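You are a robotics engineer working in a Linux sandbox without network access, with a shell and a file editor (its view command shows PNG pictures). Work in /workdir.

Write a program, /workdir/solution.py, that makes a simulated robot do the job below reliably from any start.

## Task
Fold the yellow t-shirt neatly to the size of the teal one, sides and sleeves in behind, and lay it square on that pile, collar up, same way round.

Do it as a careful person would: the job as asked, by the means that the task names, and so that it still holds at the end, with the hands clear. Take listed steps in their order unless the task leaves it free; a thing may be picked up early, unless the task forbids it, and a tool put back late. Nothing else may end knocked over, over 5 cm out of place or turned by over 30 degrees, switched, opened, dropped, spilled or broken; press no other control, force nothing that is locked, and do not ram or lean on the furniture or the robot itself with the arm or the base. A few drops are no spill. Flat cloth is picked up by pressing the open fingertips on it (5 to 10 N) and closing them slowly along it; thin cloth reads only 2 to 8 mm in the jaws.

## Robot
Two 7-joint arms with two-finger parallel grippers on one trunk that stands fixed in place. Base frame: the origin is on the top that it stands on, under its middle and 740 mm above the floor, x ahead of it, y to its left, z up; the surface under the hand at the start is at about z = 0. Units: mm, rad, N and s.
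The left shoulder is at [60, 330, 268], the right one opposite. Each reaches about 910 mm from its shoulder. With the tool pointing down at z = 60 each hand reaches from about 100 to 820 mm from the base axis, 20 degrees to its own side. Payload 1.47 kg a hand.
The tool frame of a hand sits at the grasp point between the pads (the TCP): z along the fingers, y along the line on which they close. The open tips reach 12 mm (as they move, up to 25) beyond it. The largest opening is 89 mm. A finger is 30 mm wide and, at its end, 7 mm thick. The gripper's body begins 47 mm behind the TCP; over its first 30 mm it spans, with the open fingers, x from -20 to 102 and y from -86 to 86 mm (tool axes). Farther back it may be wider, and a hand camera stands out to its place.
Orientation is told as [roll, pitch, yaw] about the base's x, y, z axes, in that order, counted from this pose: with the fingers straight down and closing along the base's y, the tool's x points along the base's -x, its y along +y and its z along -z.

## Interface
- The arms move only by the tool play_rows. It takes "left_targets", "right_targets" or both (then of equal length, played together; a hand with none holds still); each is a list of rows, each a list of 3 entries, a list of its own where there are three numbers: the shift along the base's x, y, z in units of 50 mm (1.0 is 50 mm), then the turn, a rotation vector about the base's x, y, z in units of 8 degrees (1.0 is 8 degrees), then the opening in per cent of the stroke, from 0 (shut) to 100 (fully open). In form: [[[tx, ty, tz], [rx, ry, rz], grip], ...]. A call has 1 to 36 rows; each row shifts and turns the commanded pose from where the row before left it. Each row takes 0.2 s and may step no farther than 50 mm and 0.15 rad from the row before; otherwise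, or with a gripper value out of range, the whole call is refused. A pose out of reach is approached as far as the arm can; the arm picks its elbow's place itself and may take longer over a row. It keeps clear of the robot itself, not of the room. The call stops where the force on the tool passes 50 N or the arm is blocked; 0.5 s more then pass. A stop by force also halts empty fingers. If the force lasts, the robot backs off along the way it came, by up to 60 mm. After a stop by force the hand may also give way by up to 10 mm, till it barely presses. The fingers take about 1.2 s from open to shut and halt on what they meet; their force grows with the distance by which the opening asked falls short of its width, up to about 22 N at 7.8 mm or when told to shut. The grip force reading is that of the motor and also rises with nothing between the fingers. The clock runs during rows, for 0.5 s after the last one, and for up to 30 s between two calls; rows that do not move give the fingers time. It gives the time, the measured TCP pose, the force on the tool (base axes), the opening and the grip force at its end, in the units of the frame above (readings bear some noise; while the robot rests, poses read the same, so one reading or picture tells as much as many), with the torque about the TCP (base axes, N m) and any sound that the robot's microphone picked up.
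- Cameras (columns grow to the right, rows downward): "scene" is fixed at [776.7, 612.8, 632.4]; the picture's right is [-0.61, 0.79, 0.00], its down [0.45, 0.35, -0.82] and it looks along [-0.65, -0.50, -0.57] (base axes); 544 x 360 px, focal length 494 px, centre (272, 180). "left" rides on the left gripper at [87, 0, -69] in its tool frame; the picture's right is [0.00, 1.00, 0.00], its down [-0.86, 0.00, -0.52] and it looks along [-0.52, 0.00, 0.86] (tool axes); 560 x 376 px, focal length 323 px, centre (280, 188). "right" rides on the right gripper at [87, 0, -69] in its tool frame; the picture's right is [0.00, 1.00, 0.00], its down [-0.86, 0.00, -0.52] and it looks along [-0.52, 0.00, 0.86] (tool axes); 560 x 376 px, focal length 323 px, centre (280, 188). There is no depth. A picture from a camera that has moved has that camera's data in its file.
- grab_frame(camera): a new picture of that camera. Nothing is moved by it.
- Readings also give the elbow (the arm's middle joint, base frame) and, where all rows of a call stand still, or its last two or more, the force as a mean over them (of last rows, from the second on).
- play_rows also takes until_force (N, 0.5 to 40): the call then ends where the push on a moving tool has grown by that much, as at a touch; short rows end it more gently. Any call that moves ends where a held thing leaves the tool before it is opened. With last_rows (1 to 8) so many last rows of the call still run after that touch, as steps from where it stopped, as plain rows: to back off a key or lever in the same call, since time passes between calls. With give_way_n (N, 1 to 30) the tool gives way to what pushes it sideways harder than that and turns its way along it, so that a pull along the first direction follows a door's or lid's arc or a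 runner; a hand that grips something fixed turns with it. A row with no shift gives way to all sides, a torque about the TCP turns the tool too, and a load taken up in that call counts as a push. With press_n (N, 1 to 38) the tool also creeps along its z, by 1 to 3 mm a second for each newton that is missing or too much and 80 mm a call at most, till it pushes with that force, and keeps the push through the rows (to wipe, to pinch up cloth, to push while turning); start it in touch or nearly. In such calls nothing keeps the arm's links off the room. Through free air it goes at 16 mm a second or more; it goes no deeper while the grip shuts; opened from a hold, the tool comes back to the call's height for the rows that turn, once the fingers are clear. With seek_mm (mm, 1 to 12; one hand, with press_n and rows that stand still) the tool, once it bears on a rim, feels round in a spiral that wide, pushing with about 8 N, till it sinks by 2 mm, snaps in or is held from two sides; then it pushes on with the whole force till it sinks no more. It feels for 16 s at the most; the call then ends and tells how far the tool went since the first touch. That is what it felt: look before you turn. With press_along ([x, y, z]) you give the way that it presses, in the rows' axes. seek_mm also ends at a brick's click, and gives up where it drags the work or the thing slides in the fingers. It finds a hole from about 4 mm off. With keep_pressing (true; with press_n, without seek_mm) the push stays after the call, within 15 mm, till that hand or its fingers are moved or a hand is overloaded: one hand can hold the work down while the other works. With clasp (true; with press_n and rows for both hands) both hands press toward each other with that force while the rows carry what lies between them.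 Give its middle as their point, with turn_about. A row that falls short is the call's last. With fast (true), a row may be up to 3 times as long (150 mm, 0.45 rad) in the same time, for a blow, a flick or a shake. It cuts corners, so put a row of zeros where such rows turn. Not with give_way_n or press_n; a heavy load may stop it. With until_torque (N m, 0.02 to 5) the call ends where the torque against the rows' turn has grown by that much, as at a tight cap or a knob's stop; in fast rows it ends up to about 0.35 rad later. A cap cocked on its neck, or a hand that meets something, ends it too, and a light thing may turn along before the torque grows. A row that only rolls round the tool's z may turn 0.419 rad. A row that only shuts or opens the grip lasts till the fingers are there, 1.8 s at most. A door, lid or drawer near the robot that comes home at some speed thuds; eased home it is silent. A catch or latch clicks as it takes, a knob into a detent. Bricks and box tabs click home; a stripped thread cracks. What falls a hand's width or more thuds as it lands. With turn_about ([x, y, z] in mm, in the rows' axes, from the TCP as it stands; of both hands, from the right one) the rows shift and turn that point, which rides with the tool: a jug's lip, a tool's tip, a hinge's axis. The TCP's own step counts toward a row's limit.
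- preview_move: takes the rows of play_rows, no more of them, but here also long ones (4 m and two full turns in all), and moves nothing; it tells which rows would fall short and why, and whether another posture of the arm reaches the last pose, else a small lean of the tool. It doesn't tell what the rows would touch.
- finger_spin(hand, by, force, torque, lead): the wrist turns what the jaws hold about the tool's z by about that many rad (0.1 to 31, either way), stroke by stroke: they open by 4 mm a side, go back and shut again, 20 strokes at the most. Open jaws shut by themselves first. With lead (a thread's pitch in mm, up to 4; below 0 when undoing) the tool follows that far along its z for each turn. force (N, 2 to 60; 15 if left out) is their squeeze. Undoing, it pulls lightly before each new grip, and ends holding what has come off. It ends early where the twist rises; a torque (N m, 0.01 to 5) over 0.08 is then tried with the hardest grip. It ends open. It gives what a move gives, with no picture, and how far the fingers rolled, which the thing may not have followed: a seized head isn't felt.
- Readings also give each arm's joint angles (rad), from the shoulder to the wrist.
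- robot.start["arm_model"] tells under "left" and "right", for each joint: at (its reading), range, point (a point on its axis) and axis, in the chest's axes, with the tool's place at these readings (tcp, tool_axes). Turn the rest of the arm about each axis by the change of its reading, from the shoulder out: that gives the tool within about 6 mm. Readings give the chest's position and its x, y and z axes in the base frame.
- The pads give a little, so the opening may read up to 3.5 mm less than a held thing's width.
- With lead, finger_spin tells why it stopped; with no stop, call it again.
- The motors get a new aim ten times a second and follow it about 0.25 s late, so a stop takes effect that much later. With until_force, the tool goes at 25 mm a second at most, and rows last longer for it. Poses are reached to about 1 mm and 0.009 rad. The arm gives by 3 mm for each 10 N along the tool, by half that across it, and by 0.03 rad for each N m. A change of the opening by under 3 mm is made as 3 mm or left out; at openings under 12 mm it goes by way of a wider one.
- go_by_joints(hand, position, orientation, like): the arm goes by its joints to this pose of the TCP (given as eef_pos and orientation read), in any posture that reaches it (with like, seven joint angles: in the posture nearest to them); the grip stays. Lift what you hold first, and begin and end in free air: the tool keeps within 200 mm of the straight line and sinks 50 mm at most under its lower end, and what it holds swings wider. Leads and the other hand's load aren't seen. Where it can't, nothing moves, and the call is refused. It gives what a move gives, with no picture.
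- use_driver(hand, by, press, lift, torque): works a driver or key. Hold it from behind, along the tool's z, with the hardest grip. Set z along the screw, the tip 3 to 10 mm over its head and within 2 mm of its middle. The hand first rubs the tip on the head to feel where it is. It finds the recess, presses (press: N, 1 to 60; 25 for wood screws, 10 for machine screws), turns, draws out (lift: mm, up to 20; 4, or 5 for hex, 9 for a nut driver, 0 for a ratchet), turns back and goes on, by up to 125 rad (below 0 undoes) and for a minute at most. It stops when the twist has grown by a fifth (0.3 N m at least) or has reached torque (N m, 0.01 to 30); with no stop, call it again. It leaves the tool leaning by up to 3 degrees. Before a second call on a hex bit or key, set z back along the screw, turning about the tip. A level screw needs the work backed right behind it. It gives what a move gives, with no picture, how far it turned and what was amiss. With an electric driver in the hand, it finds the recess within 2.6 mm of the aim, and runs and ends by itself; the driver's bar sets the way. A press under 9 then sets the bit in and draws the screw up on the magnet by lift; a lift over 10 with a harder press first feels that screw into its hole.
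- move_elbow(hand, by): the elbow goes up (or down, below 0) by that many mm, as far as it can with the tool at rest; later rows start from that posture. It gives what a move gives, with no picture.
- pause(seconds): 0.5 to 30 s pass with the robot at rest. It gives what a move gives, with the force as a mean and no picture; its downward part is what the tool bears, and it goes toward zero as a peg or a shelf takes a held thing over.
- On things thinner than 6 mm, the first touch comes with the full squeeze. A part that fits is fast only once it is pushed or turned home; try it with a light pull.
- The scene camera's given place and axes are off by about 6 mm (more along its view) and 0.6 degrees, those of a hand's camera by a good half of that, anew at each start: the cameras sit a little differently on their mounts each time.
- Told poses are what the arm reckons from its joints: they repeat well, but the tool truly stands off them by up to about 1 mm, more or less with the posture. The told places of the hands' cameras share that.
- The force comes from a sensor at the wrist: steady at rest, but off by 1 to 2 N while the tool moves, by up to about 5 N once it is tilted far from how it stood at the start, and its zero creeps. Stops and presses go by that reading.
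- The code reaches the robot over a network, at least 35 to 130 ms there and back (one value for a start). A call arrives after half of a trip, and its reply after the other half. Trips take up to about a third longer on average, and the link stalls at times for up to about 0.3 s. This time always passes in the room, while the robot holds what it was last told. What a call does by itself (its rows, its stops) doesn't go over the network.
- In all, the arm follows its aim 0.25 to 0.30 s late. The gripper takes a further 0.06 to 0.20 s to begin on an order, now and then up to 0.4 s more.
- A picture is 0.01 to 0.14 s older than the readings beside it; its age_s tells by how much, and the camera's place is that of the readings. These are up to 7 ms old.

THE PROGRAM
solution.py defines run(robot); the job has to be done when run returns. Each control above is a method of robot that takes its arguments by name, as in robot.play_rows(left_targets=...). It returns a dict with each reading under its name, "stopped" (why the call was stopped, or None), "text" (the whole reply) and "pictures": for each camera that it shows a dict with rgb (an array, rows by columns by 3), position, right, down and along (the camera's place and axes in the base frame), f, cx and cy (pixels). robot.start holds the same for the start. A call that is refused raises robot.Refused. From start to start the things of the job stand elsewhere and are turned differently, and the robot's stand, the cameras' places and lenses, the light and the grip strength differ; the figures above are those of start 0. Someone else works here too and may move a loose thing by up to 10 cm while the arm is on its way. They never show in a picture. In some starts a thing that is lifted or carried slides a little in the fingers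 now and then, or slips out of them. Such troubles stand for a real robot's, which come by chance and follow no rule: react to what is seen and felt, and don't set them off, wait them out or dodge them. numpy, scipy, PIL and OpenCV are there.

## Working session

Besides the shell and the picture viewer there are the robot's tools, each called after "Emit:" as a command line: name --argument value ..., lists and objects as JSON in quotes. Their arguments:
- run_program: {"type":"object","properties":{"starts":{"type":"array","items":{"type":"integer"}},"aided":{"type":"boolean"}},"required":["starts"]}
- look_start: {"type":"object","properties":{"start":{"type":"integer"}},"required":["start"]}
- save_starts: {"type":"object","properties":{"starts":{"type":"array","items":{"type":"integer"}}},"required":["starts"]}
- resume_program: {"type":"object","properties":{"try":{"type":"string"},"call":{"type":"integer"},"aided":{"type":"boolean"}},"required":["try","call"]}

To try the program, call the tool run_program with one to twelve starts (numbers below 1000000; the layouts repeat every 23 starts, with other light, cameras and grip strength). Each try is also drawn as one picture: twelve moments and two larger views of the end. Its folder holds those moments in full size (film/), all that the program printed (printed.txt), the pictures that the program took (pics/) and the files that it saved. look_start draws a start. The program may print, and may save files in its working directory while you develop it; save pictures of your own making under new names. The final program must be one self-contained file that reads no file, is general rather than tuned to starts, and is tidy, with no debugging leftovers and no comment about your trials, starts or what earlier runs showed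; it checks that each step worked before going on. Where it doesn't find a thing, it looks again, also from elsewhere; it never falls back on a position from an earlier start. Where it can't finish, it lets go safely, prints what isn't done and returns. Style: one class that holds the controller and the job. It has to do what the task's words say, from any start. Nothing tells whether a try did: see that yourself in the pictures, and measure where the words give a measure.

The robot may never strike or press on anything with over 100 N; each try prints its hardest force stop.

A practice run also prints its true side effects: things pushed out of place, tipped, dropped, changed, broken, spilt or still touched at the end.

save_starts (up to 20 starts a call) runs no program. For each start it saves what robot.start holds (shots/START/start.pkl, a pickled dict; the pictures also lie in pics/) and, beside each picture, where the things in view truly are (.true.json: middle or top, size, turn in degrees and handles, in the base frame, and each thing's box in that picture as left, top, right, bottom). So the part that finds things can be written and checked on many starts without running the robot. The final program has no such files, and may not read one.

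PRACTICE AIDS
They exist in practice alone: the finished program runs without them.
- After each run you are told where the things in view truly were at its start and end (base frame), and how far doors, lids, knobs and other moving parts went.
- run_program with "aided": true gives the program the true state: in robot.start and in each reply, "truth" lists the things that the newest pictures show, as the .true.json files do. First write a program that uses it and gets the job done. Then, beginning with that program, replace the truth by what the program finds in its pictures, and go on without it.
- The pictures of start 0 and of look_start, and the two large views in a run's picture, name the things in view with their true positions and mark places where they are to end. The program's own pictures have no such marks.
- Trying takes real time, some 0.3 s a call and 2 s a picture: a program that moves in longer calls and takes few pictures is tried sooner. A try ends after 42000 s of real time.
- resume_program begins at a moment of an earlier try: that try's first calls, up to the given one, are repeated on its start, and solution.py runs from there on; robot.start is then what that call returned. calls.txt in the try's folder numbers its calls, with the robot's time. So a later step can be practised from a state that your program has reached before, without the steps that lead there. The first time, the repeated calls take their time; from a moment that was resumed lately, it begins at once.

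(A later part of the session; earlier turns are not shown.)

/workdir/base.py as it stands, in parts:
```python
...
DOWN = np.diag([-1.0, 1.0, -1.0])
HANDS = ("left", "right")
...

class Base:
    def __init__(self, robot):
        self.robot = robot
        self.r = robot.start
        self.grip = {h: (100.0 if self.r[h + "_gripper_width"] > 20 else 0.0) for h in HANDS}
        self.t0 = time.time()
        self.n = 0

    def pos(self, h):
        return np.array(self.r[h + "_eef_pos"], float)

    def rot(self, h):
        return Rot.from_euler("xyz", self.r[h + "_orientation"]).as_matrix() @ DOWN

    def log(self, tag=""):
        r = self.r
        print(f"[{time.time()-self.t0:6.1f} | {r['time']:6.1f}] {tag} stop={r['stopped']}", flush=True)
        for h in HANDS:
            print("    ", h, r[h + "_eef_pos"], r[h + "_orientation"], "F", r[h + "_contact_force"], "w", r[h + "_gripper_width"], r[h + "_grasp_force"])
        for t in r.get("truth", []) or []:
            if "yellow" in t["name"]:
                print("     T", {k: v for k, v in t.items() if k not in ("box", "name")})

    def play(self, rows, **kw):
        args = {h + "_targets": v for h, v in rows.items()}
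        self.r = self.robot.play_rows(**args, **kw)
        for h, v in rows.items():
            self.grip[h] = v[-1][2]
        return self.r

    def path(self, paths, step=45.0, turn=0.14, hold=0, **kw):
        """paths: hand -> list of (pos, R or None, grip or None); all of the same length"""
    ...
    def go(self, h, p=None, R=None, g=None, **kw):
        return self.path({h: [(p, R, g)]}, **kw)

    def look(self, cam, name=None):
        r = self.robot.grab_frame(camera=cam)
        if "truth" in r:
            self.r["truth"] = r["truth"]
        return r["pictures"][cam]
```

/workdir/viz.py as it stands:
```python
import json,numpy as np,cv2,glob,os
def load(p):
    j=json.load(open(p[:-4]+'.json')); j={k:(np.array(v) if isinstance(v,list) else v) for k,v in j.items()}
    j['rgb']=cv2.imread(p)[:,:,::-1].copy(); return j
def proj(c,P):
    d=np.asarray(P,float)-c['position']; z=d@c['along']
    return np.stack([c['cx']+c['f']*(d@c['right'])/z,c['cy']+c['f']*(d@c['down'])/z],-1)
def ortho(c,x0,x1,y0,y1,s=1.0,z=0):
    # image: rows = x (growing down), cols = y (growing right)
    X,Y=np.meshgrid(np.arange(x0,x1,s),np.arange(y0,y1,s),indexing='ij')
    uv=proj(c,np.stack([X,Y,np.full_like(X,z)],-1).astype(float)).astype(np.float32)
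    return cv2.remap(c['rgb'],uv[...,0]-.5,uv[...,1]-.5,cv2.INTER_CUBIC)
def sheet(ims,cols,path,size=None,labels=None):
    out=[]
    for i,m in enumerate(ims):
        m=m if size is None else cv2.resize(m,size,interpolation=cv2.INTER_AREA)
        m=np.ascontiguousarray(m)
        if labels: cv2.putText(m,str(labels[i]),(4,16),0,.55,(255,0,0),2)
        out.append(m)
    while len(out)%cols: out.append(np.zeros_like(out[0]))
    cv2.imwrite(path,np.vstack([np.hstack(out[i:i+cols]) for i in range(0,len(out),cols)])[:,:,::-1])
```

View /workdir/view/a.png

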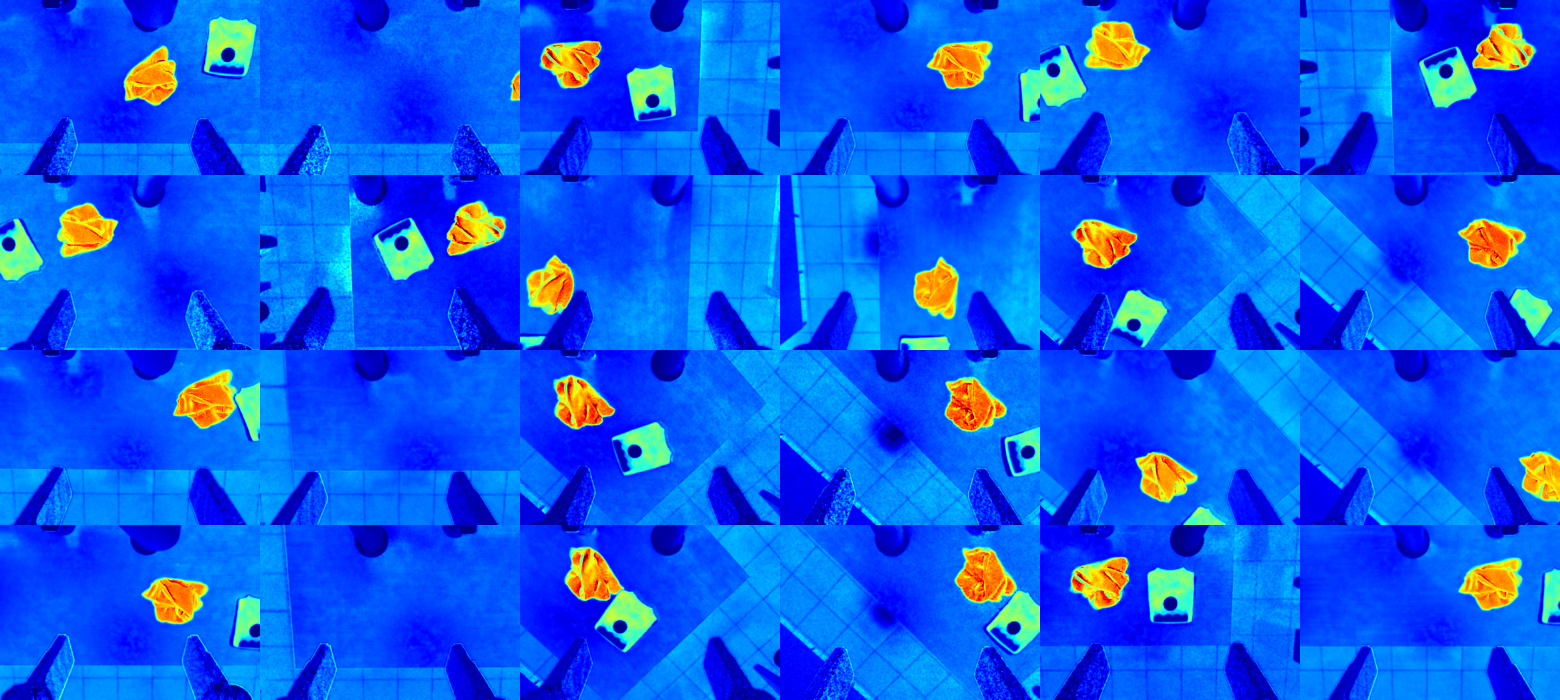

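```bash
cd /workdir; python3 - <<'EOF'
s=open('base.py').read()
s=s.replace('''class Base:''','''def hand(az=0.0, tilt=0.0, spin=0.0):
    return (Rot.from_euler("z", az, degrees=True) * Rot.from_euler("y", -tilt, degrees=True)
            * Rot.from_euler("z", 180 + spin, degrees=True)).as_matrix() @ DOWN


SHOULDER = {"left": np.array([60.0, 330, 268]), "right": np.array([60.0, -330, 268])}


def bearing(h, p):
    return np.degrees(np.arctan2(p[1] - SHOULDER[h][1], p[0] - SHOULDER[h][0]))


def near_az(az, ref, period=180.0):
    return ref + (az - ref + period / 2) % period - period / 2


def yellow(pic, base=0.35):
    a = cv2.GaussianBlur(pic["rgb"].astype(np.float32), (0, 0), 1) + 4
    gb, rg = np.log(a[..., 1] / a[..., 2]), np.log(a[..., 0] / a[..., 1])
    f = gb - 0.7 * rg
    return ((f > base + 0.3) & (rg > 0.03) & (a[..., 0] > 30)).astype(np.uint8)


def to_plane(pic, uv, z):
    uv = np.asarray(uv, float) + 0.5
    d = pic["along"] + np.multiply.outer((uv[..., 0] - pic["cx"]) / pic["f"], pic["right"]) \\
        + np.multiply.outer((uv[..., 1] - pic["cy"]) / pic["f"], pic["down"])
    return pic["position"] + d * ((z - pic["position"][2]) / d[..., 2])[..., None]


class Base:''')
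s=s.replace('''        self.n = 0
''','''        self.n = 0
        self.f = open("log.txt", "w")
        self.truth = None

    def say(self, *a):
        print(*a, file=self.f, flush=True)

    def natural(self, ps, tilt=31):
        paths = {}
        for h in HANDS:
            j7 = np.degrees(self.r[h + "_joint angles"][6]) * (1 if h == "right" else -1)
            az = near_az(bearing(h, ps[h]), 180 + j7, 360)
            p0 = self.pos(h)
            paths[h] = [((p0 + ps[h]) / 2, hand((180 + az) / 2, 0)), (ps[h], hand(az, tilt))]
        self.path(paths)
''')
a=s.index('    def log('); b=s.index('    def play(')
s=s[:a]+'''    def log(self, tag=""):
        r = self.r
        self.say(f"[{time.time()-self.t0:6.0f} | {r['time']:6.1f}] {tag} stop={(r['stopped'] or '')[:70]}")
        for h in HANDS:
            self.say("    ", h, r[h + "_eef_pos"], "F", r[h + "_contact_force"], "w", r[h + "_gripper_width"], r[h + "_grasp_force"], "q", r[h + "_joint angles"])
        self.note_truth(r)
        if self.truth:
            self.say("     T", {k: v for k, v in self.truth.items() if k not in ("box", "name")})

    def note_truth(self, r):
        for t in r.get("truth", []) or []:
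            if "yellow" in t["name"]:
                self.truth = t

'''+s[b:]
s=s.replace('''        if "truth" in r:
            self.r["truth"] = r["truth"]
''','''        self.note_truth(r)
        self.r["truth"] = r.get("truth")
''')
s=s.replace('''        for h, v in rows.items():
            self.grip[h] = v[-1][2]
''','''        for h, v in rows.items():
            self.grip[h] = v[-1][2]
        self.note_truth(self.r)
''')
open('base.py','w').write(s)
EOF
cat > exp.py <<'EOF'

def pinch(b, h, p, close_dir, width, z0=45, frm=None):
    az = near_az(close_dir + 90, bearing(h, p) if frm is None else frm)
    g = width / 0.89
    b.path({h: [([p[0], p[1], z0 + 50], hand(az), g), ([p[0], p[1], z0], None, g)]})
    b.go(h, [p[0], p[1], 10], until_force=4)
    b.log("touch")
    rows = [[[0, 0, 0], [0, 0, 0], float(x)] for x in np.linspace(g, 0, 5)[1:]]
    b.play({h: rows}, press_n=7)
    b.log("shut")


def bottom(b):
    t = b.truth
    return min(p[2] for p in t["own_corners"] + t["corners"] + [t["neck"]])


def run(robot):
    import os
    k = (int(os.getcwd().split("start")[-1]) - 20) // 23 % 12
    b = Base(robot)
    b.log("start")
    b.natural({"left": np.array([420., 230, 450]), "right": np.array([400., -250, 450])})
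    b.log("natural")
    b.look("left"); b.look("right")
    if k == 0:
        for g in (100, 75, 50, 25, 0):
            b.go("right", [400, -450, 45], hand(0), g, hold=4)
            b.go("right", [400, -450, 0], until_force=5)
            b.log(f"bare {g}")
            b.go("right", [400, -450, 45])
        b.go("right", [400, -350, 200])
    c = np.array(b.truth["centre"][:2]); shift = c - [456, -63]
    tip = np.array([[345, 14], [468, -178], [571, -83], [440, 30]][k % 4]) + shift
    d = (tip - c) / np.linalg.norm(tip - c)
    rad = np.degrees(np.arctan2(d[1], d[0]))
    along = k // 4 == 1
    shake = k // 4 == 2
    b.say("exp", k, "tip", tip, "along", along, "shake", shake)
    side = {"left": 1, "right": -1}
    b.go("left", [330, 330, 380], hand(-65, 100))
    pinch(b, "right", tip - d * (12 if along else 20), rad + (0 if along else 90), 55, z0=55)
    h, o = "right", "left"
    for rnd in range(2):
        s = side[h]
        top = np.array([420, -40, 720.])
        p = b.pos(h)
        if rnd == 0:
            b.path({h: [(p + [0, 0, 250],), (top, hand(bearing(h, top), 55))]}, hold=2)
        else:
            b.path({h: [(p + [0, 0, 250], None), (top, hand(bearing(h, top), 55))],
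                    o: [([300, -400, 420], hand(20, 60)), ([330, -400, 380], hand(65, 100))]}, hold=2)
        b.log("hang")
        b.look(o); b.look("scene")
        if shake:
            rows = [[[0, 0, z], [0, 0, 0], 0] for z in (-2.6, 0, 2.6, 0, -2.6, 0, 2.6, 0)]
            b.play({h: rows}, fast=True)
            b.log("shaken")
            b.look(o)
        zb = bottom(b)
        length = b.pos(h)[2] - zb
        b.say("length", length)
        down1 = top - [0, 0, max(zb - 10, 0)]
        lay = min(200, length * 0.5)
        end = np.array([400, -40 + s * (lay + 90), down1[2] - lay])
        see = np.array([400, -40 - s * 60, 260.])
        b.path({h: [(down1, hand(bearing(h, down1), 40)), (end, hand(bearing(h, end), 20))],
                o: [([350, -40 - s * 300, 380], hand(s * 55, 70)), (see, hand(s * 50, 31))]})
        b.log("tail")
        pic = b.look(o); b.look("scene")
        m = yellow(pic)
        n, lab, st, _ = cv2.connectedComponentsWithStats(m)
        if n < 2:
            b.say("no cloth"); return
        v, u = np.nonzero(lab == 1 + np.argmax(st[1:, 4]))
        P = to_plane(pic, np.stack([u, v], 1), 6)[:, :2]
        dist = np.linalg.norm(P - end[:2], axis=1) - 1e4 * (-s * (P[:, 1] - end[1]) < 60)
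        tip = P[np.argmax(dist)]
        near = P[np.linalg.norm(P - tip, axis=1) < 45]
        d = tip - near.mean(0); d /= np.linalg.norm(d)
        rad = np.degrees(np.arctan2(d[1], d[0]))
        b.say("tail tip", tip, rad)
        pinch(b, o, tip - d * (12 if along else 20), rad + (0 if along else 90), 55, z0=42, frm=near_az(-s * 60, bearing(o, tip), 360))
        if rnd == 0:
            b.path({h: [(None, None, 100)]}, hold=2)
            h, o = o, h
    L, R = b.pos("left"), b.pos("right")
    half = (length - 60) / 2
    b.path({"left": [(L,), ([560, -120 + half, 470], hand(-30, 35))], "right": [(R + [0, 0, 150],), ([560, -120 - half, 470], hand(30, 35))]})
    b.log("pair")
    b.look("scene")
    b.path({"left": [(b.pos("left") + [0, 40, 0],)], "right": [(b.pos("right") - [0, 40, 0],)]}, until_force=3)
    b.log("taut")
    b.look("scene"); b.look("left"); b.look("right")
    zb = bottom(b)
    L, R = b.pos("left"), b.pos("right")
    dz = max(zb - 10, 0)
    b.path({"left": [(L - [0, 5, dz], hand(-20, 20)), ([220, L[1] - 5, 45], hand(0, 0))],
            "right": [(R - [0, -5, dz], hand(20, 20)), ([220, R[1] + 5, 45], hand(0, 0))]})
    b.log("laid")
    b.path({"left": [(None, None, 70)], "right": [(None, None, 70)]}, hold=3)
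    b.path({"left": [(b.pos("left") + [0, 0, 100], None, 100), ([480, 60, 480], hand(-20, 31))],
            "right": [(b.pos("right") + [0, 0, 100], None, 100), ([480, -280, 480], hand(20, 31))]})
    b.log("clear")
    b.look("left"); b.look("right"); b.look("scene")
    robot.pause(seconds=1); b.log("p1")
    robot.pause(seconds=1); b.log("p2")
EOF
cat base.py exp.py > solution.py
cat > mock0.py <<'EOF'
import pickle,copy,json,os,sys,numpy as np
from scipy.spatial.transform import Rotation as Rot
import viz
class M:
    class Refused(Exception): pass
    def __init__(s):
        s.start=pickle.load(open('/workdir/shots/20/start.pkl','rb'))
        s.start['truth']=json.load(open('/workdir/shots/20/pics/000_scene.true.json'))['things']
        s.r=copy.deepcopy(s.start); s.pic=viz.load('/workdir/runs/004_start20/pics/003_right.png')
    def play_rows(s,left_targets=None,right_targets=None,**kw):
        json.dumps([left_targets,right_targets,kw])
        for h,t in(('left',left_targets),('right',right_targets)):
            if t is None: continue
            assert 1<=len(t)<=36
            for d,w,g in t:
                k=3 if kw.get('fast') else 1
                assert np.linalg.norm(d)<=k and np.linalg.norm(w)*8<=k*8.59 and 0<=g<=100
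                s.r[h+'_eef_pos']=list(np.round(np.array(s.r[h+'_eef_pos'])+np.array(d)*50,1).tolist())
                s.r[h+'_orientation']=(Rot.from_rotvec(np.radians(w)*8)*Rot.from_euler('xyz',s.r[h+'_orientation'])).as_euler('xyz').tolist()
        s.r['time']+=len(left_targets or right_targets)*.2+.5
        return dict(s.r)
    def grab_frame(s,camera): return dict(s.r,pictures={camera:s.pic})
    def pause(s,seconds): return dict(s.r)
sys.path.insert(0,'/workdir')
import solution
for st in (20,135,227):
    os.makedirs(f'/tmp/m/start{st}',exist_ok=True); os.chdir(f'/tmp/m/start{st}')
    m=M(); solution.run(m); print(m.r['time'])
EOF
python3 mock0.py
```

```text
71.89999999999998
48.300000000000004
58.5
```

Emit:
run_program --starts '[20,43,66,89,112,135,158,181,204,227,250,273]' --aided true

```text
start 20: the program ran to its end; ended at 104 s after 56 calls; force stops 0; side effects: none; picture: runs/006_start20/film.png
truly, at the start (base frame, mm): yellow t-shirt middle [456.0, -63.0, 26.0], its own corners (two of the hem, then the upper outer ends) [[437.0, -59.0, 1.0], [479.0, -111.0, 1.0], [505.0, -144.0, 5.0], [380.0, 1.0, 1.0]], the middle of its top edge [472.0, -177.0, 1.0], 24% lying open; folded teal t-shirt middle [392.0, 281.0, 31.0], turned 68.0 degrees; folded white t-shirt middle [398.0, 284.0, 10.0], turned 66.0 degrees
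truly, at the end (base frame, mm): yellow t-shirt middle [252.0, -142.0, 7.0], its own corners (two of the hem, then the upper outer ends) [[391.0, -16.0, 2.0], [217.0, 106.0, 9.0], [386.0, -116.0, 10.0], [342.0, -325.0, 14.0]], the middle of its top edge [226.0, -323.0, 6.0], 55% lying open

start 43: the program ran to its end; ended at 85 s after 40 calls; force stops 0; side effects: none; picture: runs/006_start43/film.png
truly, at the start (base frame, mm): yellow t-shirt middle [456.0, -63.0, 26.0], its own corners (two of the hem, then the upper outer ends) [[437.0, -59.0, 1.0], [479.0, -111.0, 1.0], [505.0, -144.0, 5.0], [380.0, 1.0, 1.0]], the middle of its top edge [472.0, -177.0, 1.0], 24% lying open; folded teal t-shirt middle [392.0, 281.0, 31.0], turned 68.0 degrees; folded white t-shirt middle [398.0, 284.0, 10.0], turned 66.0 degrees
truly, at the end (base frame, mm): yellow t-shirt middle [249.0, -104.0, 8.0], its own corners (two of the hem, then the upper outer ends) [[246.0, 106.0, 16.0], [326.0, -59.0, 10.0], [213.0, -356.0, 34.0], [412.0, 30.0, 6.0]], the middle of its top edge [365.0, -220.0, 2.0], 56% lying open

start 66: the program ran to its end; ended at 79 s after 40 calls; force stops 0; side effects: none; picture: runs/006_start66/film.png
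truly, at the start (base frame, mm): yellow t-shirt middle [456.0, -63.0, 26.0], its own corners (two of the hem, then the upper outer ends) [[437.0, -59.0, 1.0], [479.0, -111.0, 1.0], [505.0, -144.0, 5.0], [380.0, 1.0, 1.0]], the middle of its top edge [472.0, -177.0, 1.0], 24% lying open; folded teal t-shirt middle [392.0, 280.0, 31.0], turned 68.0 degrees; folded white t-shirt middle [398.0, 284.0, 10.0], turned 66.0 degrees
truly, at the end (base frame, mm): yellow t-shirt middle [247.0, -119.0, 7.0], its own corners (two of the hem, then the upper outer ends) [[267.0, -329.0, 10.0], [271.0, -356.0, 2.0], [429.0, -33.0, 9.0], [336.0, 3.0, 19.0]], the middle of its top edge [201.0, 79.0, 2.0], 54% lying open

start 89: the program ran to its end; ended at 77 s after 40 calls; force stops 0; side effects: none; picture: runs/006_start89/film.png
truly, at the start (base frame, mm): yellow t-shirt middle [456.0, -63.0, 26.0], its own corners (two of the hem, then the upper outer ends) [[437.0, -59.0, 1.0], [479.0, -111.0, 1.0], [505.0, -144.0, 5.0], [380.0, 1.0, 1.0]], the middle of its top edge [472.0, -177.0, 1.0], 24% lying open; folded teal t-shirt middle [392.0, 280.0, 31.0], turned 68.0 degrees; folded white t-shirt middle [398.0, 284.0, 10.0], turned 66.0 degrees
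truly, at the end (base frame, mm): yellow t-shirt middle [262.0, -94.0, 8.0], its own corners (two of the hem, then the upper outer ends) [[214.0, -353.0, 11.0], [330.0, -137.0, 13.0], [229.0, 89.0, 35.0], [453.0, -205.0, 7.0]], the middle of its top edge [344.0, 35.0, 3.0], 54% lying open

start 112: the program ran to its end; ended at 81 s after 40 calls; force stops 0; side effects: none; picture: runs/006_start112/film.png
truly, at the start (base frame, mm): yellow t-shirt middle [456.0, -63.0, 26.0], its own corners (two of the hem, then the upper outer ends) [[437.0, -59.0, 1.0], [479.0, -111.0, 1.0], [505.0, -144.0, 5.0], [380.0, 1.0, 1.0]], the middle of its top edge [472.0, -177.0, 1.0], 24% lying open; folded teal t-shirt middle [392.0, 281.0, 31.0], turned 68.0 degrees; folded white t-shirt middle [398.0, 284.0, 10.0], turned 66.0 degrees
truly, at the end (base frame, mm): yellow t-shirt middle [302.0, -109.0, 6.0], its own corners (two of the hem, then the upper outer ends) [[235.0, -350.0, 12.0], [338.0, -149.0, 10.0], [246.0, 155.0, 8.0], [482.0, -259.0, 3.0]], the middle of its top edge [444.0, -7.0, 2.0], 69% lying open

start 135: the program ran to its end; ended at 86 s after 40 calls; force stops 0; side effects: none; picture: runs/006_start135/film.png
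truly, at the start (base frame, mm): yellow t-shirt middle [456.0, -63.0, 26.0], its own corners (two of the hem, then the upper outer ends) [[437.0, -59.0, 1.0], [479.0, -111.0, 1.0], [505.0, -144.0, 5.0], [380.0, 1.0, 1.0]], the middle of its top edge [472.0, -177.0, 1.0], 24% lying open; folded teal t-shirt middle [392.0, 281.0, 31.0], turned 68.0 degrees; folded white t-shirt middle [398.0, 284.0, 10.0], turned 66.0 degrees
truly, at the end (base frame, mm): yellow t-shirt middle [293.0, -97.0, 8.0], its own corners (two of the hem, then the upper outer ends) [[323.0, -59.0, 4.0], [216.0, 88.0, 34.0], [486.0, 33.0, 12.0], [208.0, -348.0, 3.0]], the middle of its top edge [427.0, -218.0, 2.0], 66% lying open

start 158: the program ran to its end; ended at 89 s after 40 calls; force stops 0; side effects: none; picture: runs/006_start158/film.png
truly, at the start (base frame, mm): yellow t-shirt middle [456.0, -63.0, 26.0], its own corners (two of the hem, then the upper outer ends) [[437.0, -59.0, 1.0], [479.0, -111.0, 1.0], [505.0, -144.0, 5.0], [380.0, 1.0, 1.0]], the middle of its top edge [472.0, -177.0, 1.0], 24% lying open; folded teal t-shirt middle [392.0, 281.0, 31.0], turned 68.0 degrees; folded white t-shirt middle [398.0, 284.0, 10.0], turned 66.0 degrees
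truly, at the end (base frame, mm): yellow t-shirt middle [295.0, -90.0, 6.0], its own corners (two of the hem, then the upper outer ends) [[504.0, 54.0, 2.0], [490.0, -251.0, 17.0], [185.0, -320.0, 8.0], [240.0, 138.0, 14.0]], the middle of its top edge [161.0, -78.0, 2.0], 76% lying open

start 181: the program ran to its end; ended at 82 s after 40 calls; force stops 0; side effects: none; picture: runs/006_start181/film.png
truly, at the start (base frame, mm): yellow t-shirt middle [456.0, -63.0, 26.0], its own corners (two of the hem, then the upper outer ends) [[437.0, -59.0, 1.0], [479.0, -111.0, 1.0], [505.0, -144.0, 5.0], [380.0, 1.0, 1.0]], the middle of its top edge [472.0, -177.0, 1.0], 24% lying open; folded teal t-shirt middle [392.0, 280.0, 31.0], turned 68.0 degrees; folded white t-shirt middle [398.0, 284.0, 10.0], turned 66.0 degrees
truly, at the end (base frame, mm): yellow t-shirt middle [293.0, -117.0, 7.0], its own corners (two of the hem, then the upper outer ends) [[493.0, -272.0, 2.0], [493.0, 44.0, 3.0], [214.0, 115.0, 2.0], [216.0, -358.0, 10.0]], the middle of its top edge [181.0, -129.0, 2.0], 80% lying open

start 204: the program ran to its end; ended at 80 s after 44 calls; force stops 0; side effects: none; picture: runs/006_start204/film.png
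truly, at the start (base frame, mm): yellow t-shirt middle [456.0, -63.0, 26.0], its own corners (two of the hem, then the upper outer ends) [[437.0, -59.0, 1.0], [479.0, -111.0, 1.0], [505.0, -144.0, 5.0], [380.0, 1.0, 1.0]], the middle of its top edge [472.0, -177.0, 1.0], 24% lying open; folded teal t-shirt middle [392.0, 280.0, 31.0], turned 68.0 degrees; folded white t-shirt middle [398.0, 284.0, 10.0], turned 66.0 degrees
truly, at the end (base frame, mm): yellow t-shirt middle [246.0, -157.0, 8.0], its own corners (two of the hem, then the upper outer ends) [[372.0, -36.0, 2.0], [204.0, 98.0, 5.0], [382.0, -128.0, 9.0], [298.0, -271.0, 14.0]], the middle of its top edge [219.0, -328.0, 17.0], 52% lying open

start 227: the program ran to its end; ended at 85 s after 44 calls; force stops 0; side effects: none; picture: runs/006_start227/film.png
truly, at the start (base frame, mm): yellow t-shirt middle [456.0, -63.0, 26.0], its own corners (two of the hem, then the upper outer ends) [[437.0, -59.0, 1.0], [479.0, -111.0, 1.0], [505.0, -144.0, 5.0], [380.0, 1.0, 1.0]], the middle of its top edge [472.0, -177.0, 1.0], 24% lying open; folded teal t-shirt middle [392.0, 281.0, 31.0], turned 68.0 degrees; folded white t-shirt middle [398.0, 284.0, 10.0], turned 66.0 degrees
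truly, at the end (base frame, mm): yellow t-shirt middle [226.0, -139.0, 12.0], its own corners (two of the hem, then the upper outer ends) [[203.0, 136.0, 2.0], [334.0, -61.0, 2.0], [219.0, -369.0, 38.0], [382.0, -139.0, 9.0]], the middle of its top edge [190.0, -287.0, 28.0], 39% lying open

start 250: the program ran to its end; ended at 84 s after 44 calls; force stops 0; side effects: none; picture: runs/006_start250/film.png
truly, at the start (base frame, mm): yellow t-shirt middle [456.0, -63.0, 26.0], its own corners (two of the hem, then the upper outer ends) [[437.0, -59.0, 1.0], [479.0, -111.0, 1.0], [505.0, -144.0, 5.0], [380.0, 1.0, 1.0]], the middle of its top edge [472.0, -177.0, 1.0], 24% lying open; folded teal t-shirt middle [392.0, 281.0, 31.0], turned 68.0 degrees; folded white t-shirt middle [398.0, 284.0, 10.0], turned 66.0 degrees
truly, at the end (base frame, mm): yellow t-shirt middle [258.0, -85.0, 9.0], its own corners (two of the hem, then the upper outer ends) [[358.0, -164.0, 3.0], [212.0, -324.0, 2.0], [460.0, -127.0, 8.0], [253.0, 63.0, 16.0]], the middle of its top edge [307.0, 88.0, 2.0], 53% lying open

start 273: the program ran to its end; ended at 83 s after 44 calls; force stops 0; side effects: none; picture: runs/006_start273/film.png
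truly, at the start (base frame, mm): yellow t-shirt middle [456.0, -63.0, 26.0], its own corners (two of the hem, then the upper outer ends) [[437.0, -59.0, 1.0], [479.0, -111.0, 1.0], [505.0, -144.0, 5.0], [380.0, 1.0, 1.0]], the middle of its top edge [472.0, -177.0, 1.0], 24% lying open; folded teal t-shirt middle [392.0, 281.0, 31.0], turned 68.0 degrees; folded white t-shirt middle [398.0, 284.0, 10.0], turned 66.0 degrees
truly, at the end (base frame, mm): yellow t-shirt middle [258.0, -116.0, 7.0], its own corners (two of the hem, then the upper outer ends) [[231.0, -367.0, 10.0], [351.0, -150.0, 11.0], [237.0, 71.0, 23.0], [440.0, -236.0, 9.0]], the middle of its top edge [348.0, 7.0, 3.0], 54% lying open
```

```bash
cd /workdir; cut -c1-260 runs/006_start181/log.txt | sed 's/ q \[.*//' ; grep -E "^\[|right" runs/006_start20/log.txt | sed -n 5,14p | cut -c1-90; ls runs/006_start181/pics/*.png | xargs -n1 basename | tr '\n' ' '
```

```text
[     0 |    0.0] start stop=
     left [360.8, 152.1, 334.5] F [0.0, 0.0, 0.0] w 88.8 0.1
     right [347.4, -180.8, 352.1] F [0.0, 0.0, 0.0] w 88.8 0.1
     T {'centre': [456.0, -63.0, 26.0], 'corners': [[345.0, 14.0, 7.0], [437.0, -176.0, 8.0], [571.0, -83.0, 5.0], [507.0, 23.0, 31.0]], 'top_z': 73.0, 'own_corners': [[437.0, -59.0, 1.0], [479.0, -111.0, 1.0], [505.0, -144.0, 5.0], [380.0, 1.0, 1.0]], 'lies_o
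[    15 |    5.1] natural stop=
     left [420.4, 229.0, 449.1] F [-0.1, -0.3, 0.3] w 88.8 0.0
     right [399.9, -248.4, 449.1] F [0.1, 0.0, 0.4] w 88.8 0.0
     T {'centre': [456.0, -63.0, 26.0], 'corners': [[345.0, 14.0, 7.0], [437.0, -176.0, 8.0], [571.0, -83.0, 5.0], [507.0, 23.0, 31.0]], 'top_z': 73.0, 'own_corners': [[437.0, -59.0, 1.0], [479.0, -111.0, 1.0], [505.0, -144.0, 5.0], [380.0, 1.0, 1.0]], 'lies_o
exp 7 tip [440.  30.] along True shake False
[   276 |   13.0] touch stop=stopped in row 2 (right hand): the force on the tool changed by as muc
     left [329.9, 330.0, 379.6] F [0.2, -0.3, 0.6] w 88.8 0.2
     right [442.8, 18.4, 36.5] F [0.5, 0.1, 2.7] w 55.1 0.7
     T {'centre': [456.0, -61.0, 20.0], 'corners': [[340.0, 10.0, 6.0], [454.0, -182.0, 2.0], [571.0, -82.0, 5.0], [511.0, 21.0, 14.0]], 'top_z': 67.0, 'own_corners': [[437.0, -59.0, 1.0], [479.0, -111.0, 1.0], [505.0, -142.0, 6.0], [380.0, 1.0, 1.0]], 'lies_o
[   773 |   17.3] shut stop=
     left [329.9, 330.0, 379.6] F [0.1, -0.2, 0.6] w 88.8 0.1
     right [443.2, 19.3, 33.1] F [0.1, -0.4, 7.0] w 4.8 28.1
     T {'centre': [457.0, -53.0, 21.0], 'corners': [[339.0, 17.0, 7.0], [456.0, -176.0, 4.0], [573.0, -81.0, 7.0], [497.0, 37.0, 17.0]], 'top_z': 67.0, 'own_corners': [[438.0, -59.0, 1.0], [480.0, -108.0, 1.0], [506.0, -138.0, 8.0], [379.0, 3.0, 1.0]], 'lies_o
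[  1116 |   21.5] hang stop=
     left [329.9, 330.0, 379.6] F [0.2, -0.2, 0.5] w 88.8 0.0
     right [419.1, -41.1, 717.1] F [-0.1, 0.4, -0.5] w 4.4 28.3
     T {'centre': [440.0, -28.0, 541.0], 'corners': [[350.0, -50.0, 536.0], [428.0, -127.0, 476.0], [522.0, -44.0, 474.0], [486.0, 36.0, 559.0]], 'top_z': 721.0, 'own_corners': [[462.0, 33.0, 589.0], [503.0, -65.0, 423.0], [430.0, -14.0, 331.0], [398.0, 20.0, 
length 387.1
[  1458 |   26.4] tail stop=
     left [399.9, 20.3, 259.9] F [0.1, -0.1, 0.1] w 88.8 0.2
     right [399.4, -323.2, 206.8] F [0.2, 0.1, -0.1] w 4.4 27.8
     T {'centre': [393.0, -256.0, 60.0], 'corners': [[301.0, -283.0, 46.0], [435.0, -332.0, 148.0], [420.0, -92.0, 5.0], [366.0, -83.0, 7.0]], 'top_z': 202.0, 'own_corners': [[425.0, -265.0, 64.0], [468.0, -198.0, 2.0], [401.0, -78.0, 5.0], [365.0, -231.0, 49.
tail tip [400.03333941 -80.22079219] 71.31615231691453
[  1859 |   31.4] touch stop=stopped in row 1 (left hand): the force on the tool changed by as much
     left [397.2, -92.4, 26.3] F [-0.1, 0.1, 2.5] w 55.1 0.3
     right [399.4, -323.4, 206.7] F [0.0, 0.4, -0.2] w 4.4 27.8
     T {'centre': [393.0, -256.0, 59.0], 'corners': [[301.0, -281.0, 46.0], [435.0, -332.0, 148.0], [419.0, -85.0, 7.0], [368.0, -85.0, 5.0]], 'top_z': 202.0, 'own_corners': [[425.0, -264.0, 65.0], [468.0, -198.0, 2.0], [404.0, -78.0, 5.0], [366.0, -230.0, 49.
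[  2587 |   39.5] shut stop=
     left [397.4, -94.1, 28.5] F [-0.7, -1.4, 6.9] w 4.1 6.5
     right [399.4, -323.3, 206.7] F [0.1, 0.2, -0.2] w 4.4 27.6
     T {'centre': [396.0, -243.0, 63.0], 'corners': [[314.0, -274.0, 39.0], [435.0, -329.0, 148.0], [429.0, -91.0, 4.0], [362.0, -79.0, 9.0]], 'top_z': 202.0, 'own_corners': [[428.0, -248.0, 76.0], [473.0, -186.0, 2.0], [399.0, -94.0, 5.0], [374.0, -207.0, 64.
[  3078 |   46.9] hang stop=
     left [419.4, -37.9, 715.3] F [0.2, -0.1, 0.0] w 4.1 5.5
     right [330.1, -400.1, 379.7] F [-0.1, 0.7, -0.7] w 88.8 0.0
     T {'centre': [440.0, -66.0, 467.0], 'corners': [[353.0, -22.0, 443.0], [433.0, -147.0, 367.0], [524.0, -97.0, 422.0], [443.0, 9.0, 368.0]], 'top_z': 725.0, 'own_corners': [[490.0, -65.0, 255.0], [522.0, -87.0, 420.0], [434.0, -51.0, 703.0], [429.0, -89.0,
length 459.29999999999995
[  3213 |   51.3] tail stop=
     left [400.3, 249.3, 273.8] F [-0.2, 0.0, 0.1] w 3.7 4.8
     right [399.3, -101.4, 261.5] F [-0.4, 0.0, 0.1] w 88.8 0.1
     T {'centre': [427.0, 118.0, 72.0], 'corners': [[373.0, 257.0, 239.0], [417.0, -61.0, 3.0], [496.0, -52.0, 13.0], [430.0, 262.0, 253.0]], 'top_z': 282.0, 'own_corners': [[492.0, -29.0, 2.0], [482.0, 180.0, 3.0], [410.0, 248.0, 253.0], [417.0, -61.0, 3.0]],
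tail tip [427.57611603 -68.00396485] -92.84175965329574
[  3460 |   56.7] touch stop=stopped in row 1 (right hand): the force on the tool changed by as muc
     left [400.3, 249.4, 273.8] F [-0.2, 0.0, 0.1] w 3.7 5.2
     right [429.6, -55.1, 28.3] F [-0.2, -0.1, 2.5] w 55.1 0.1
     T {'centre': [427.0, 118.0, 71.0], 'corners': [[373.0, 257.0, 239.0], [420.0, -60.0, 2.0], [496.0, -50.0, 5.0], [430.0, 262.0, 253.0]], 'top_z': 281.0, 'own_corners': [[492.0, -30.0, 2.0], [482.0, 180.0, 3.0], [409.0, 248.0, 252.0], [420.0, -60.0, 2.0]], 
[  3640 |   60.2] shut stop=
     left [400.3, 249.3, 273.8] F [-0.2, 0.0, 0.0] w 3.7 5.1
     right [430.2, -53.2, 30.0] F [-0.2, 1.6, 6.9] w 3.0 28.4
     T {'centre': [427.0, 103.0, 74.0], 'corners': [[374.0, 257.0, 251.0], [397.0, -49.0, 5.0], [495.0, -67.0, 6.0], [430.0, 262.0, 252.0]], 'top_z': 282.0, 'own_corners': [[492.0, -46.0, 2.0], [481.0, 174.0, 2.0], [409.0, 248.0, 252.0], [417.0, -53.0, 4.0]], 
[  3843 |   64.5] pair stop=
     left [559.9, 80.3, 469.7] F [-0.1, -0.2, 0.1] w 3.7 5.2
     right [558.5, -321.3, 466.2] F [-0.1, 0.8, -0.1] w 3.0 28.4
     T {'centre': [574.0, -142.0, 384.0], 'corners': [[551.0, -326.0, 438.0], [596.0, -353.0, 390.0], [596.0, 86.0, 460.0], [543.0, 91.0, 456.0]], 'top_z': 479.0, 'own_corners': [[596.0, -353.0, 390.0], [602.0, -109.0, 207.0], [573.0, 74.0, 452.0], [563.0, -31
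[  3950 |   66.9] taut stop=stopped in row 1 (right hand): the force on the tool changed by as muc
     left [559.1, 111.1, 469.6] F [-0.1, -2.3, 0.1] w 4.1 5.5
     right [558.2, -351.7, 466.4] F [-0.2, 2.3, 0.1] w 3.0 27.8
     T {'centre': [574.0, -115.0, 363.0], 'corners': [[541.0, 118.0, 454.0], [551.0, -357.0, 438.0], [583.0, -352.0, 446.0], [602.0, 94.0, 448.0]], 'top_z': 478.0, 'own_corners': [[573.0, -266.0, 179.0], [598.0, 29.0, 174.0], [573.0, 105.0, 451.0], [563.0, -35
[  4133 |   71.4] laid stop=
     left [220.6, 107.2, 44.2] F [-0.2, -1.7, 0.2] w 4.1 5.6
     right [233.4, -346.1, 54.8] F [-0.2, 1.8, 0.0] w 3.0 27.9
     T {'centre': [295.0, -115.0, 10.0], 'corners': [[196.0, 107.0, 43.0], [210.0, -347.0, 36.0], [492.0, -272.0, 2.0], [496.0, 44.0, 3.0]], 'top_z': 50.0, 'own_corners': [[492.0, -272.0, 2.0], [496.0, 44.0, 3.0], [222.0, 108.0, 21.0], [221.0, -347.0, 28.0]], 
[  4191 |   78.6] clear stop=
     left [479.8, 59.8, 479.9] F [-0.1, -0.2, 0.3] w 88.8 0.2
     right [480.0, -279.7, 479.1] F [-0.2, 0.2, 0.3] w 88.8 0.1
     T {'centre': [293.0, -117.0, 7.0], 'corners': [[202.0, 111.0, 19.0], [216.0, -358.0, 10.0], [493.0, -272.0, 2.0], [493.0, 44.0, 3.0]], 'top_z': 32.0, 'own_corners': [[493.0, -272.0, 2.0], [493.0, 44.0, 3.0], [214.0, 115.0, 2.0], [216.0, -358.0, 10.0]], 'l
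[  4198 |   78.6] p1 stop=
     left [479.8, 59.8, 479.9] F [-0.1, -0.2, 0.3] w 88.8 0.2
     right [480.0, -279.7, 479.1] F [-0.2, 0.2, 0.3] w 88.8 0.1
     T {'centre': [293.0, -117.0, 7.0], 'corners': [[202.0, 111.0, 19.0], [216.0, -358.0, 10.0], [493.0, -272.0, 2.0], [493.0, 44.0, 3.0]], 'top_z': 32.0, 'own_corners': [[493.0, -272.0, 2.0], [493.0, 44.0, 3.0], [214.0, 115.0, 2.0], [216.0, -358.0, 10.0]], 'l
[  4203 |   78.6] p2 stop=
     left [479.8, 59.8, 479.9] F [-0.1, -0.2, 0.3] w 88.8 0.2
     right [480.0, -279.7, 479.1] F [-0.2, 0.2, 0.3] w 88.8 0.1
     T {'centre': [293.0, -117.0, 7.0], 'corners': [[202.0, 111.0, 19.0], [216.0, -358.0, 10.0], [493.0, -272.0, 2.0], [493.0, 44.0, 3.0]], 'top_z': 32.0, 'own_corners': [[493.0, -272.0, 2.0], [493.0, 44.0, 3.0], [214.0, 115.0, 2.0], [216.0, -358.0, 10.0]], 'l
[    38 |   11.1] bare 100 stop=stopped in row 1 (right hand): the force on the tool chang
     right [400.0, -449.9, 11.9] F [-0.6, 0.0, 1.7] w 88.8 0.1 q [0.534, 0.202, -0.805, 2.
[    55 |   15.5] bare 75 stop=stopped in row 2 (right hand): the force on the tool change
     right [400.8, -451.8, 20.0] F [-1.4, -0.8, 4.2] w 61.9 1.1 q [0.578, 0.175, -0.866, 2
[    72 |   19.9] bare 50 stop=stopped in row 2 (right hand): the force on the tool change
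     right [400.4, -450.2, 23.3] F [-0.9, 0.0, 1.8] w 44.3 0.4 q [0.602, 0.157, -0.892, 2.
[    87 |   24.1] bare 25 stop=stopped in row 2 (right hand): the force on the tool change
     right [400.8, -451.0, 24.7] F [-0.2, 0.1, 1.2] w 22.1 0.0 q [0.613, 0.152, -0.906, 2.
[   101 |   28.3] bare 0 stop=stopped in row 2 (right hand): the force on the tool changed
     right [399.8, -450.5, 24.1] F [-0.5, -0.3, 1.3] w 0.0 20.9 q [0.618, 0.155, -0.908, 2
000_left.png 000_right.png 000_scene.png 003_left.png 004_right.png 012_left.png 013_scene.png 015_left.png 016_scene.png 024_right.png 025_scene.png 027_right.png 028_scene.png 035_scene.png 037_scene.png 038_left.png 039_right.png 044_left.png 045_right.png 046_scene.png 
```

```bash
cd /workdir; python3 -c "
from viz import *
S=[20+23*k for k in range(12)]
ims=[]
for s in S:
    ps=sorted(glob.glob(f'runs/006_start{s}/pics/*.png'))
    ims.append(ortho(load(ps[-3]),60,660,-480,260,1.8))
sheet(ims,4,'view/a.png',labels=S)
"
```

```text
(no output)
```

View /workdir/view/a.png

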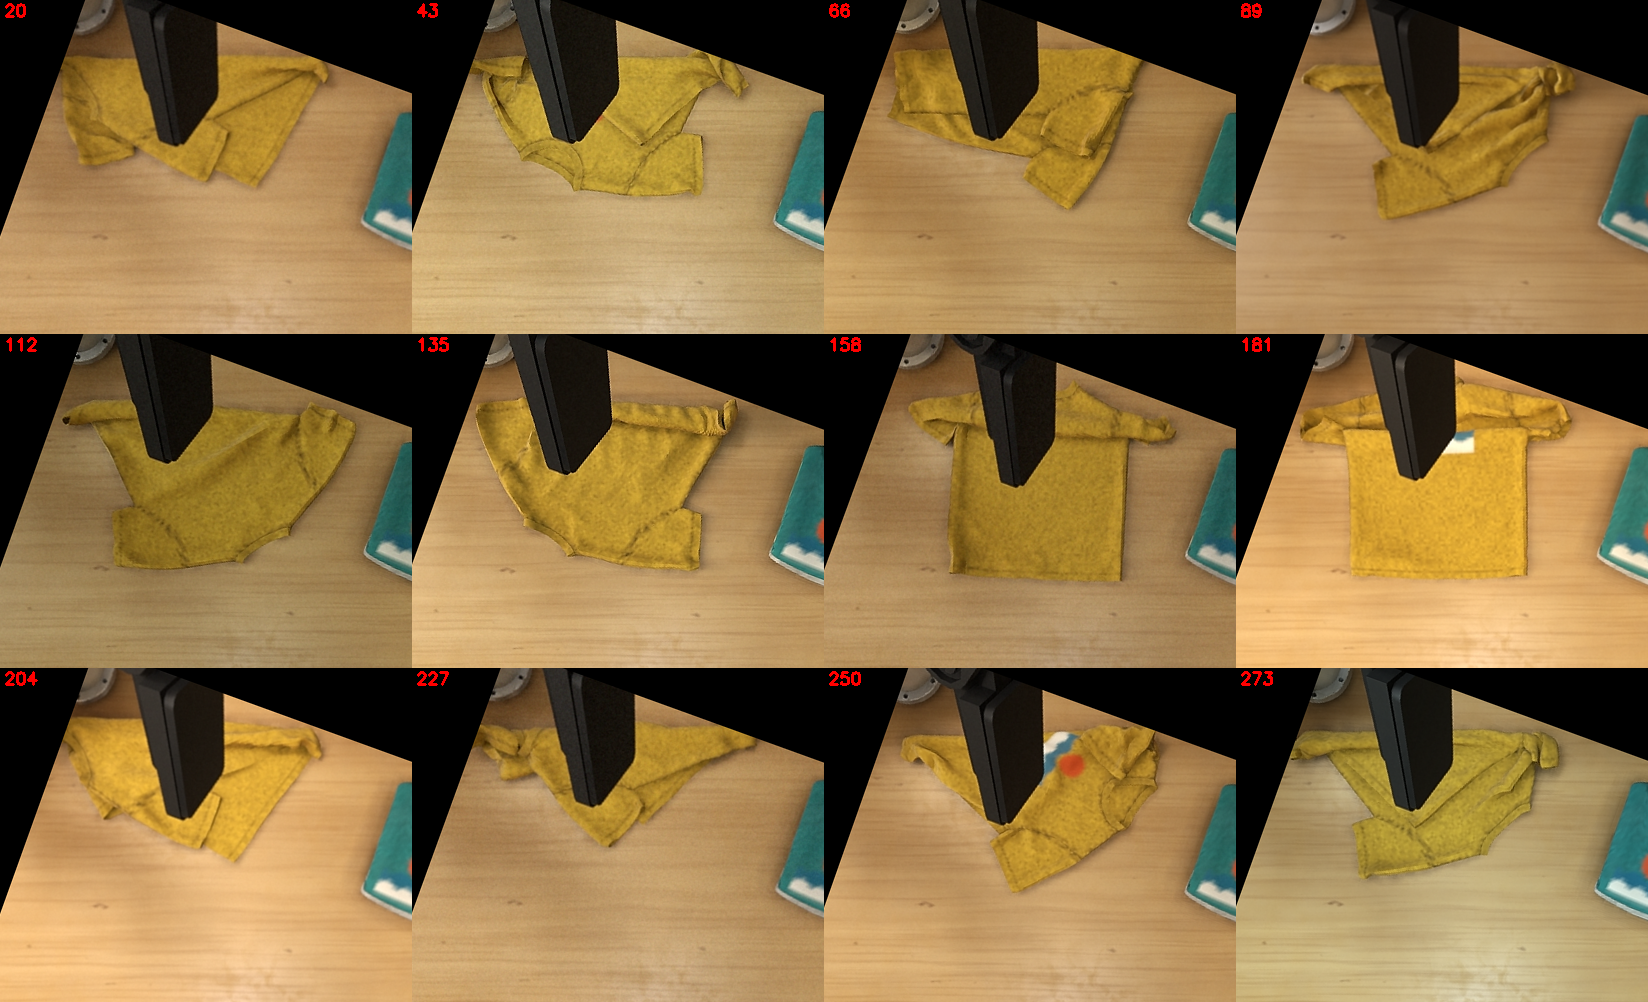

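```bash
cd /workdir
python3 -c "
from viz import *
S=[20+23*k for k in range(8)]
ims=[]
for j in (5,9):
  for s in S:
    ps=sorted(glob.glob(f'runs/006_start{s}/pics/*.png'))
    ims.append(load(ps[j])['rgb'][:,170:390])
sheet(ims,8,'view/a.png',labels=S+S)
"
for s in 20 43 66 89 112 135 158 181; do echo $s $(grep -E "^\[" runs/006_start$s/log.txt | grep -v bare | sed 's/stop.*//; s/[][ ]//g; s/|/\//' | tr '\n' ' ') $(grep length runs/006_start$s/log.txt); done
```

```text
20 0/0.0start 14/5.0natural 293/38.7touch 678/42.7shut 1186/47.4hang 1572/51.9tail 2134/58.8touch 2420/62.2shut 3040/70.8hang 3158/74.5tail 3326/80.8touch 3484/84.2shut 3661/88.6pair 3723/90.3taut 3895/94.7laid 3969/100.9clear 3976/100.9p1 3980/100.9p2 length 399.20000000000005 length 474.9
43 0/0.0start 17/5.0natural 246/13.5touch 614/16.5shut 1096/20.9hang 1527/25.9tail 2119/32.4touch 2433/35.6shut 3058/44.7hang 3182/48.9tail 3533/56.6touch 3888/63.8shut 4108/68.7pair 4172/70.5taut 4294/75.4laid 4356/81.7clear 4363/81.7p1 4367/81.7p2 length 306.6 length 485.9
66 0/0.0start 18/5.0natural 226/12.9touch 498/15.9shut 927/20.8hang 1215/24.5tail 1736/31.7touch 2050/35.5shut 2717/44.2hang 3031/48.5tail 3360/55.8touch 3586/59.1shut 3843/63.9pair 3899/65.1taut 4105/69.5laid 4192/75.7clear 4199/75.7p1 4203/75.7p2 length 410.1 length 449.4
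89 0/0.0start 18/5.0natural 286/13.4touch 759/17.0shut 1179/21.2hang 1516/25.2tail 2201/31.5touch 2531/34.5shut 3072/42.7hang 3185/46.9tail 3433/53.7touch 3595/56.9shut 3790/61.0pair 3867/62.8taut 4064/67.0laid 4196/73.4clear 4203/73.4p1 4207/73.4p2 length 333.1 length 502.6
112 0/0.0start 18/5.0natural 259/13.4touch 597/16.6shut 986/20.9hang 1361/25.5tail 1712/29.8touch 2460/37.5shut 3083/45.6hang 3201/49.6tail 3342/53.8touch 3720/60.8shut 3875/64.7pair 3957/67.0taut 4124/71.6laid 4194/77.5clear 4202/77.5p1 4205/77.5p2 length 448.70000000000005 length 455.6
135 0/0.0start 15/5.0natural 320/13.1touch 1200/20.7shut 1540/25.2hang 1892/30.0tail 2434/37.4touch 2783/41.9shut 3215/51.8hang 3336/56.3tail 3512/61.3touch 3655/65.0shut 3802/69.0pair 3886/71.4taut 4041/75.8laid 4184/82.2clear 4192/82.2p1 4196/82.2p2 length 390.20000000000005 length 440.9
158 0/0.0start 15/5.0natural 194/13.3touch 501/16.3shut 855/20.7hang 1189/25.4tail 1716/33.7touch 2308/41.4shut 2969/51.2hang 3081/54.9tail 3193/59.3touch 3534/67.5shut 3681/71.7pair 3766/73.8taut 3972/78.7laid 4121/85.0clear 4129/85.0p1 4133/85.0p2 length 390.20000000000005 length 498.79999999999995
181 0/0.0start 15/5.1natural 276/13.0touch 773/17.3shut 1116/21.5hang 1458/26.4tail 1859/31.4touch 2587/39.5shut 3078/46.9hang 3213/51.3tail 3460/56.7touch 3640/60.2shut 3843/64.5pair 3950/66.9taut 4133/71.4laid 4191/78.6clear 4198/78.6p1 4203/78.6p2 length 387.1 length 459.29999999999995
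```

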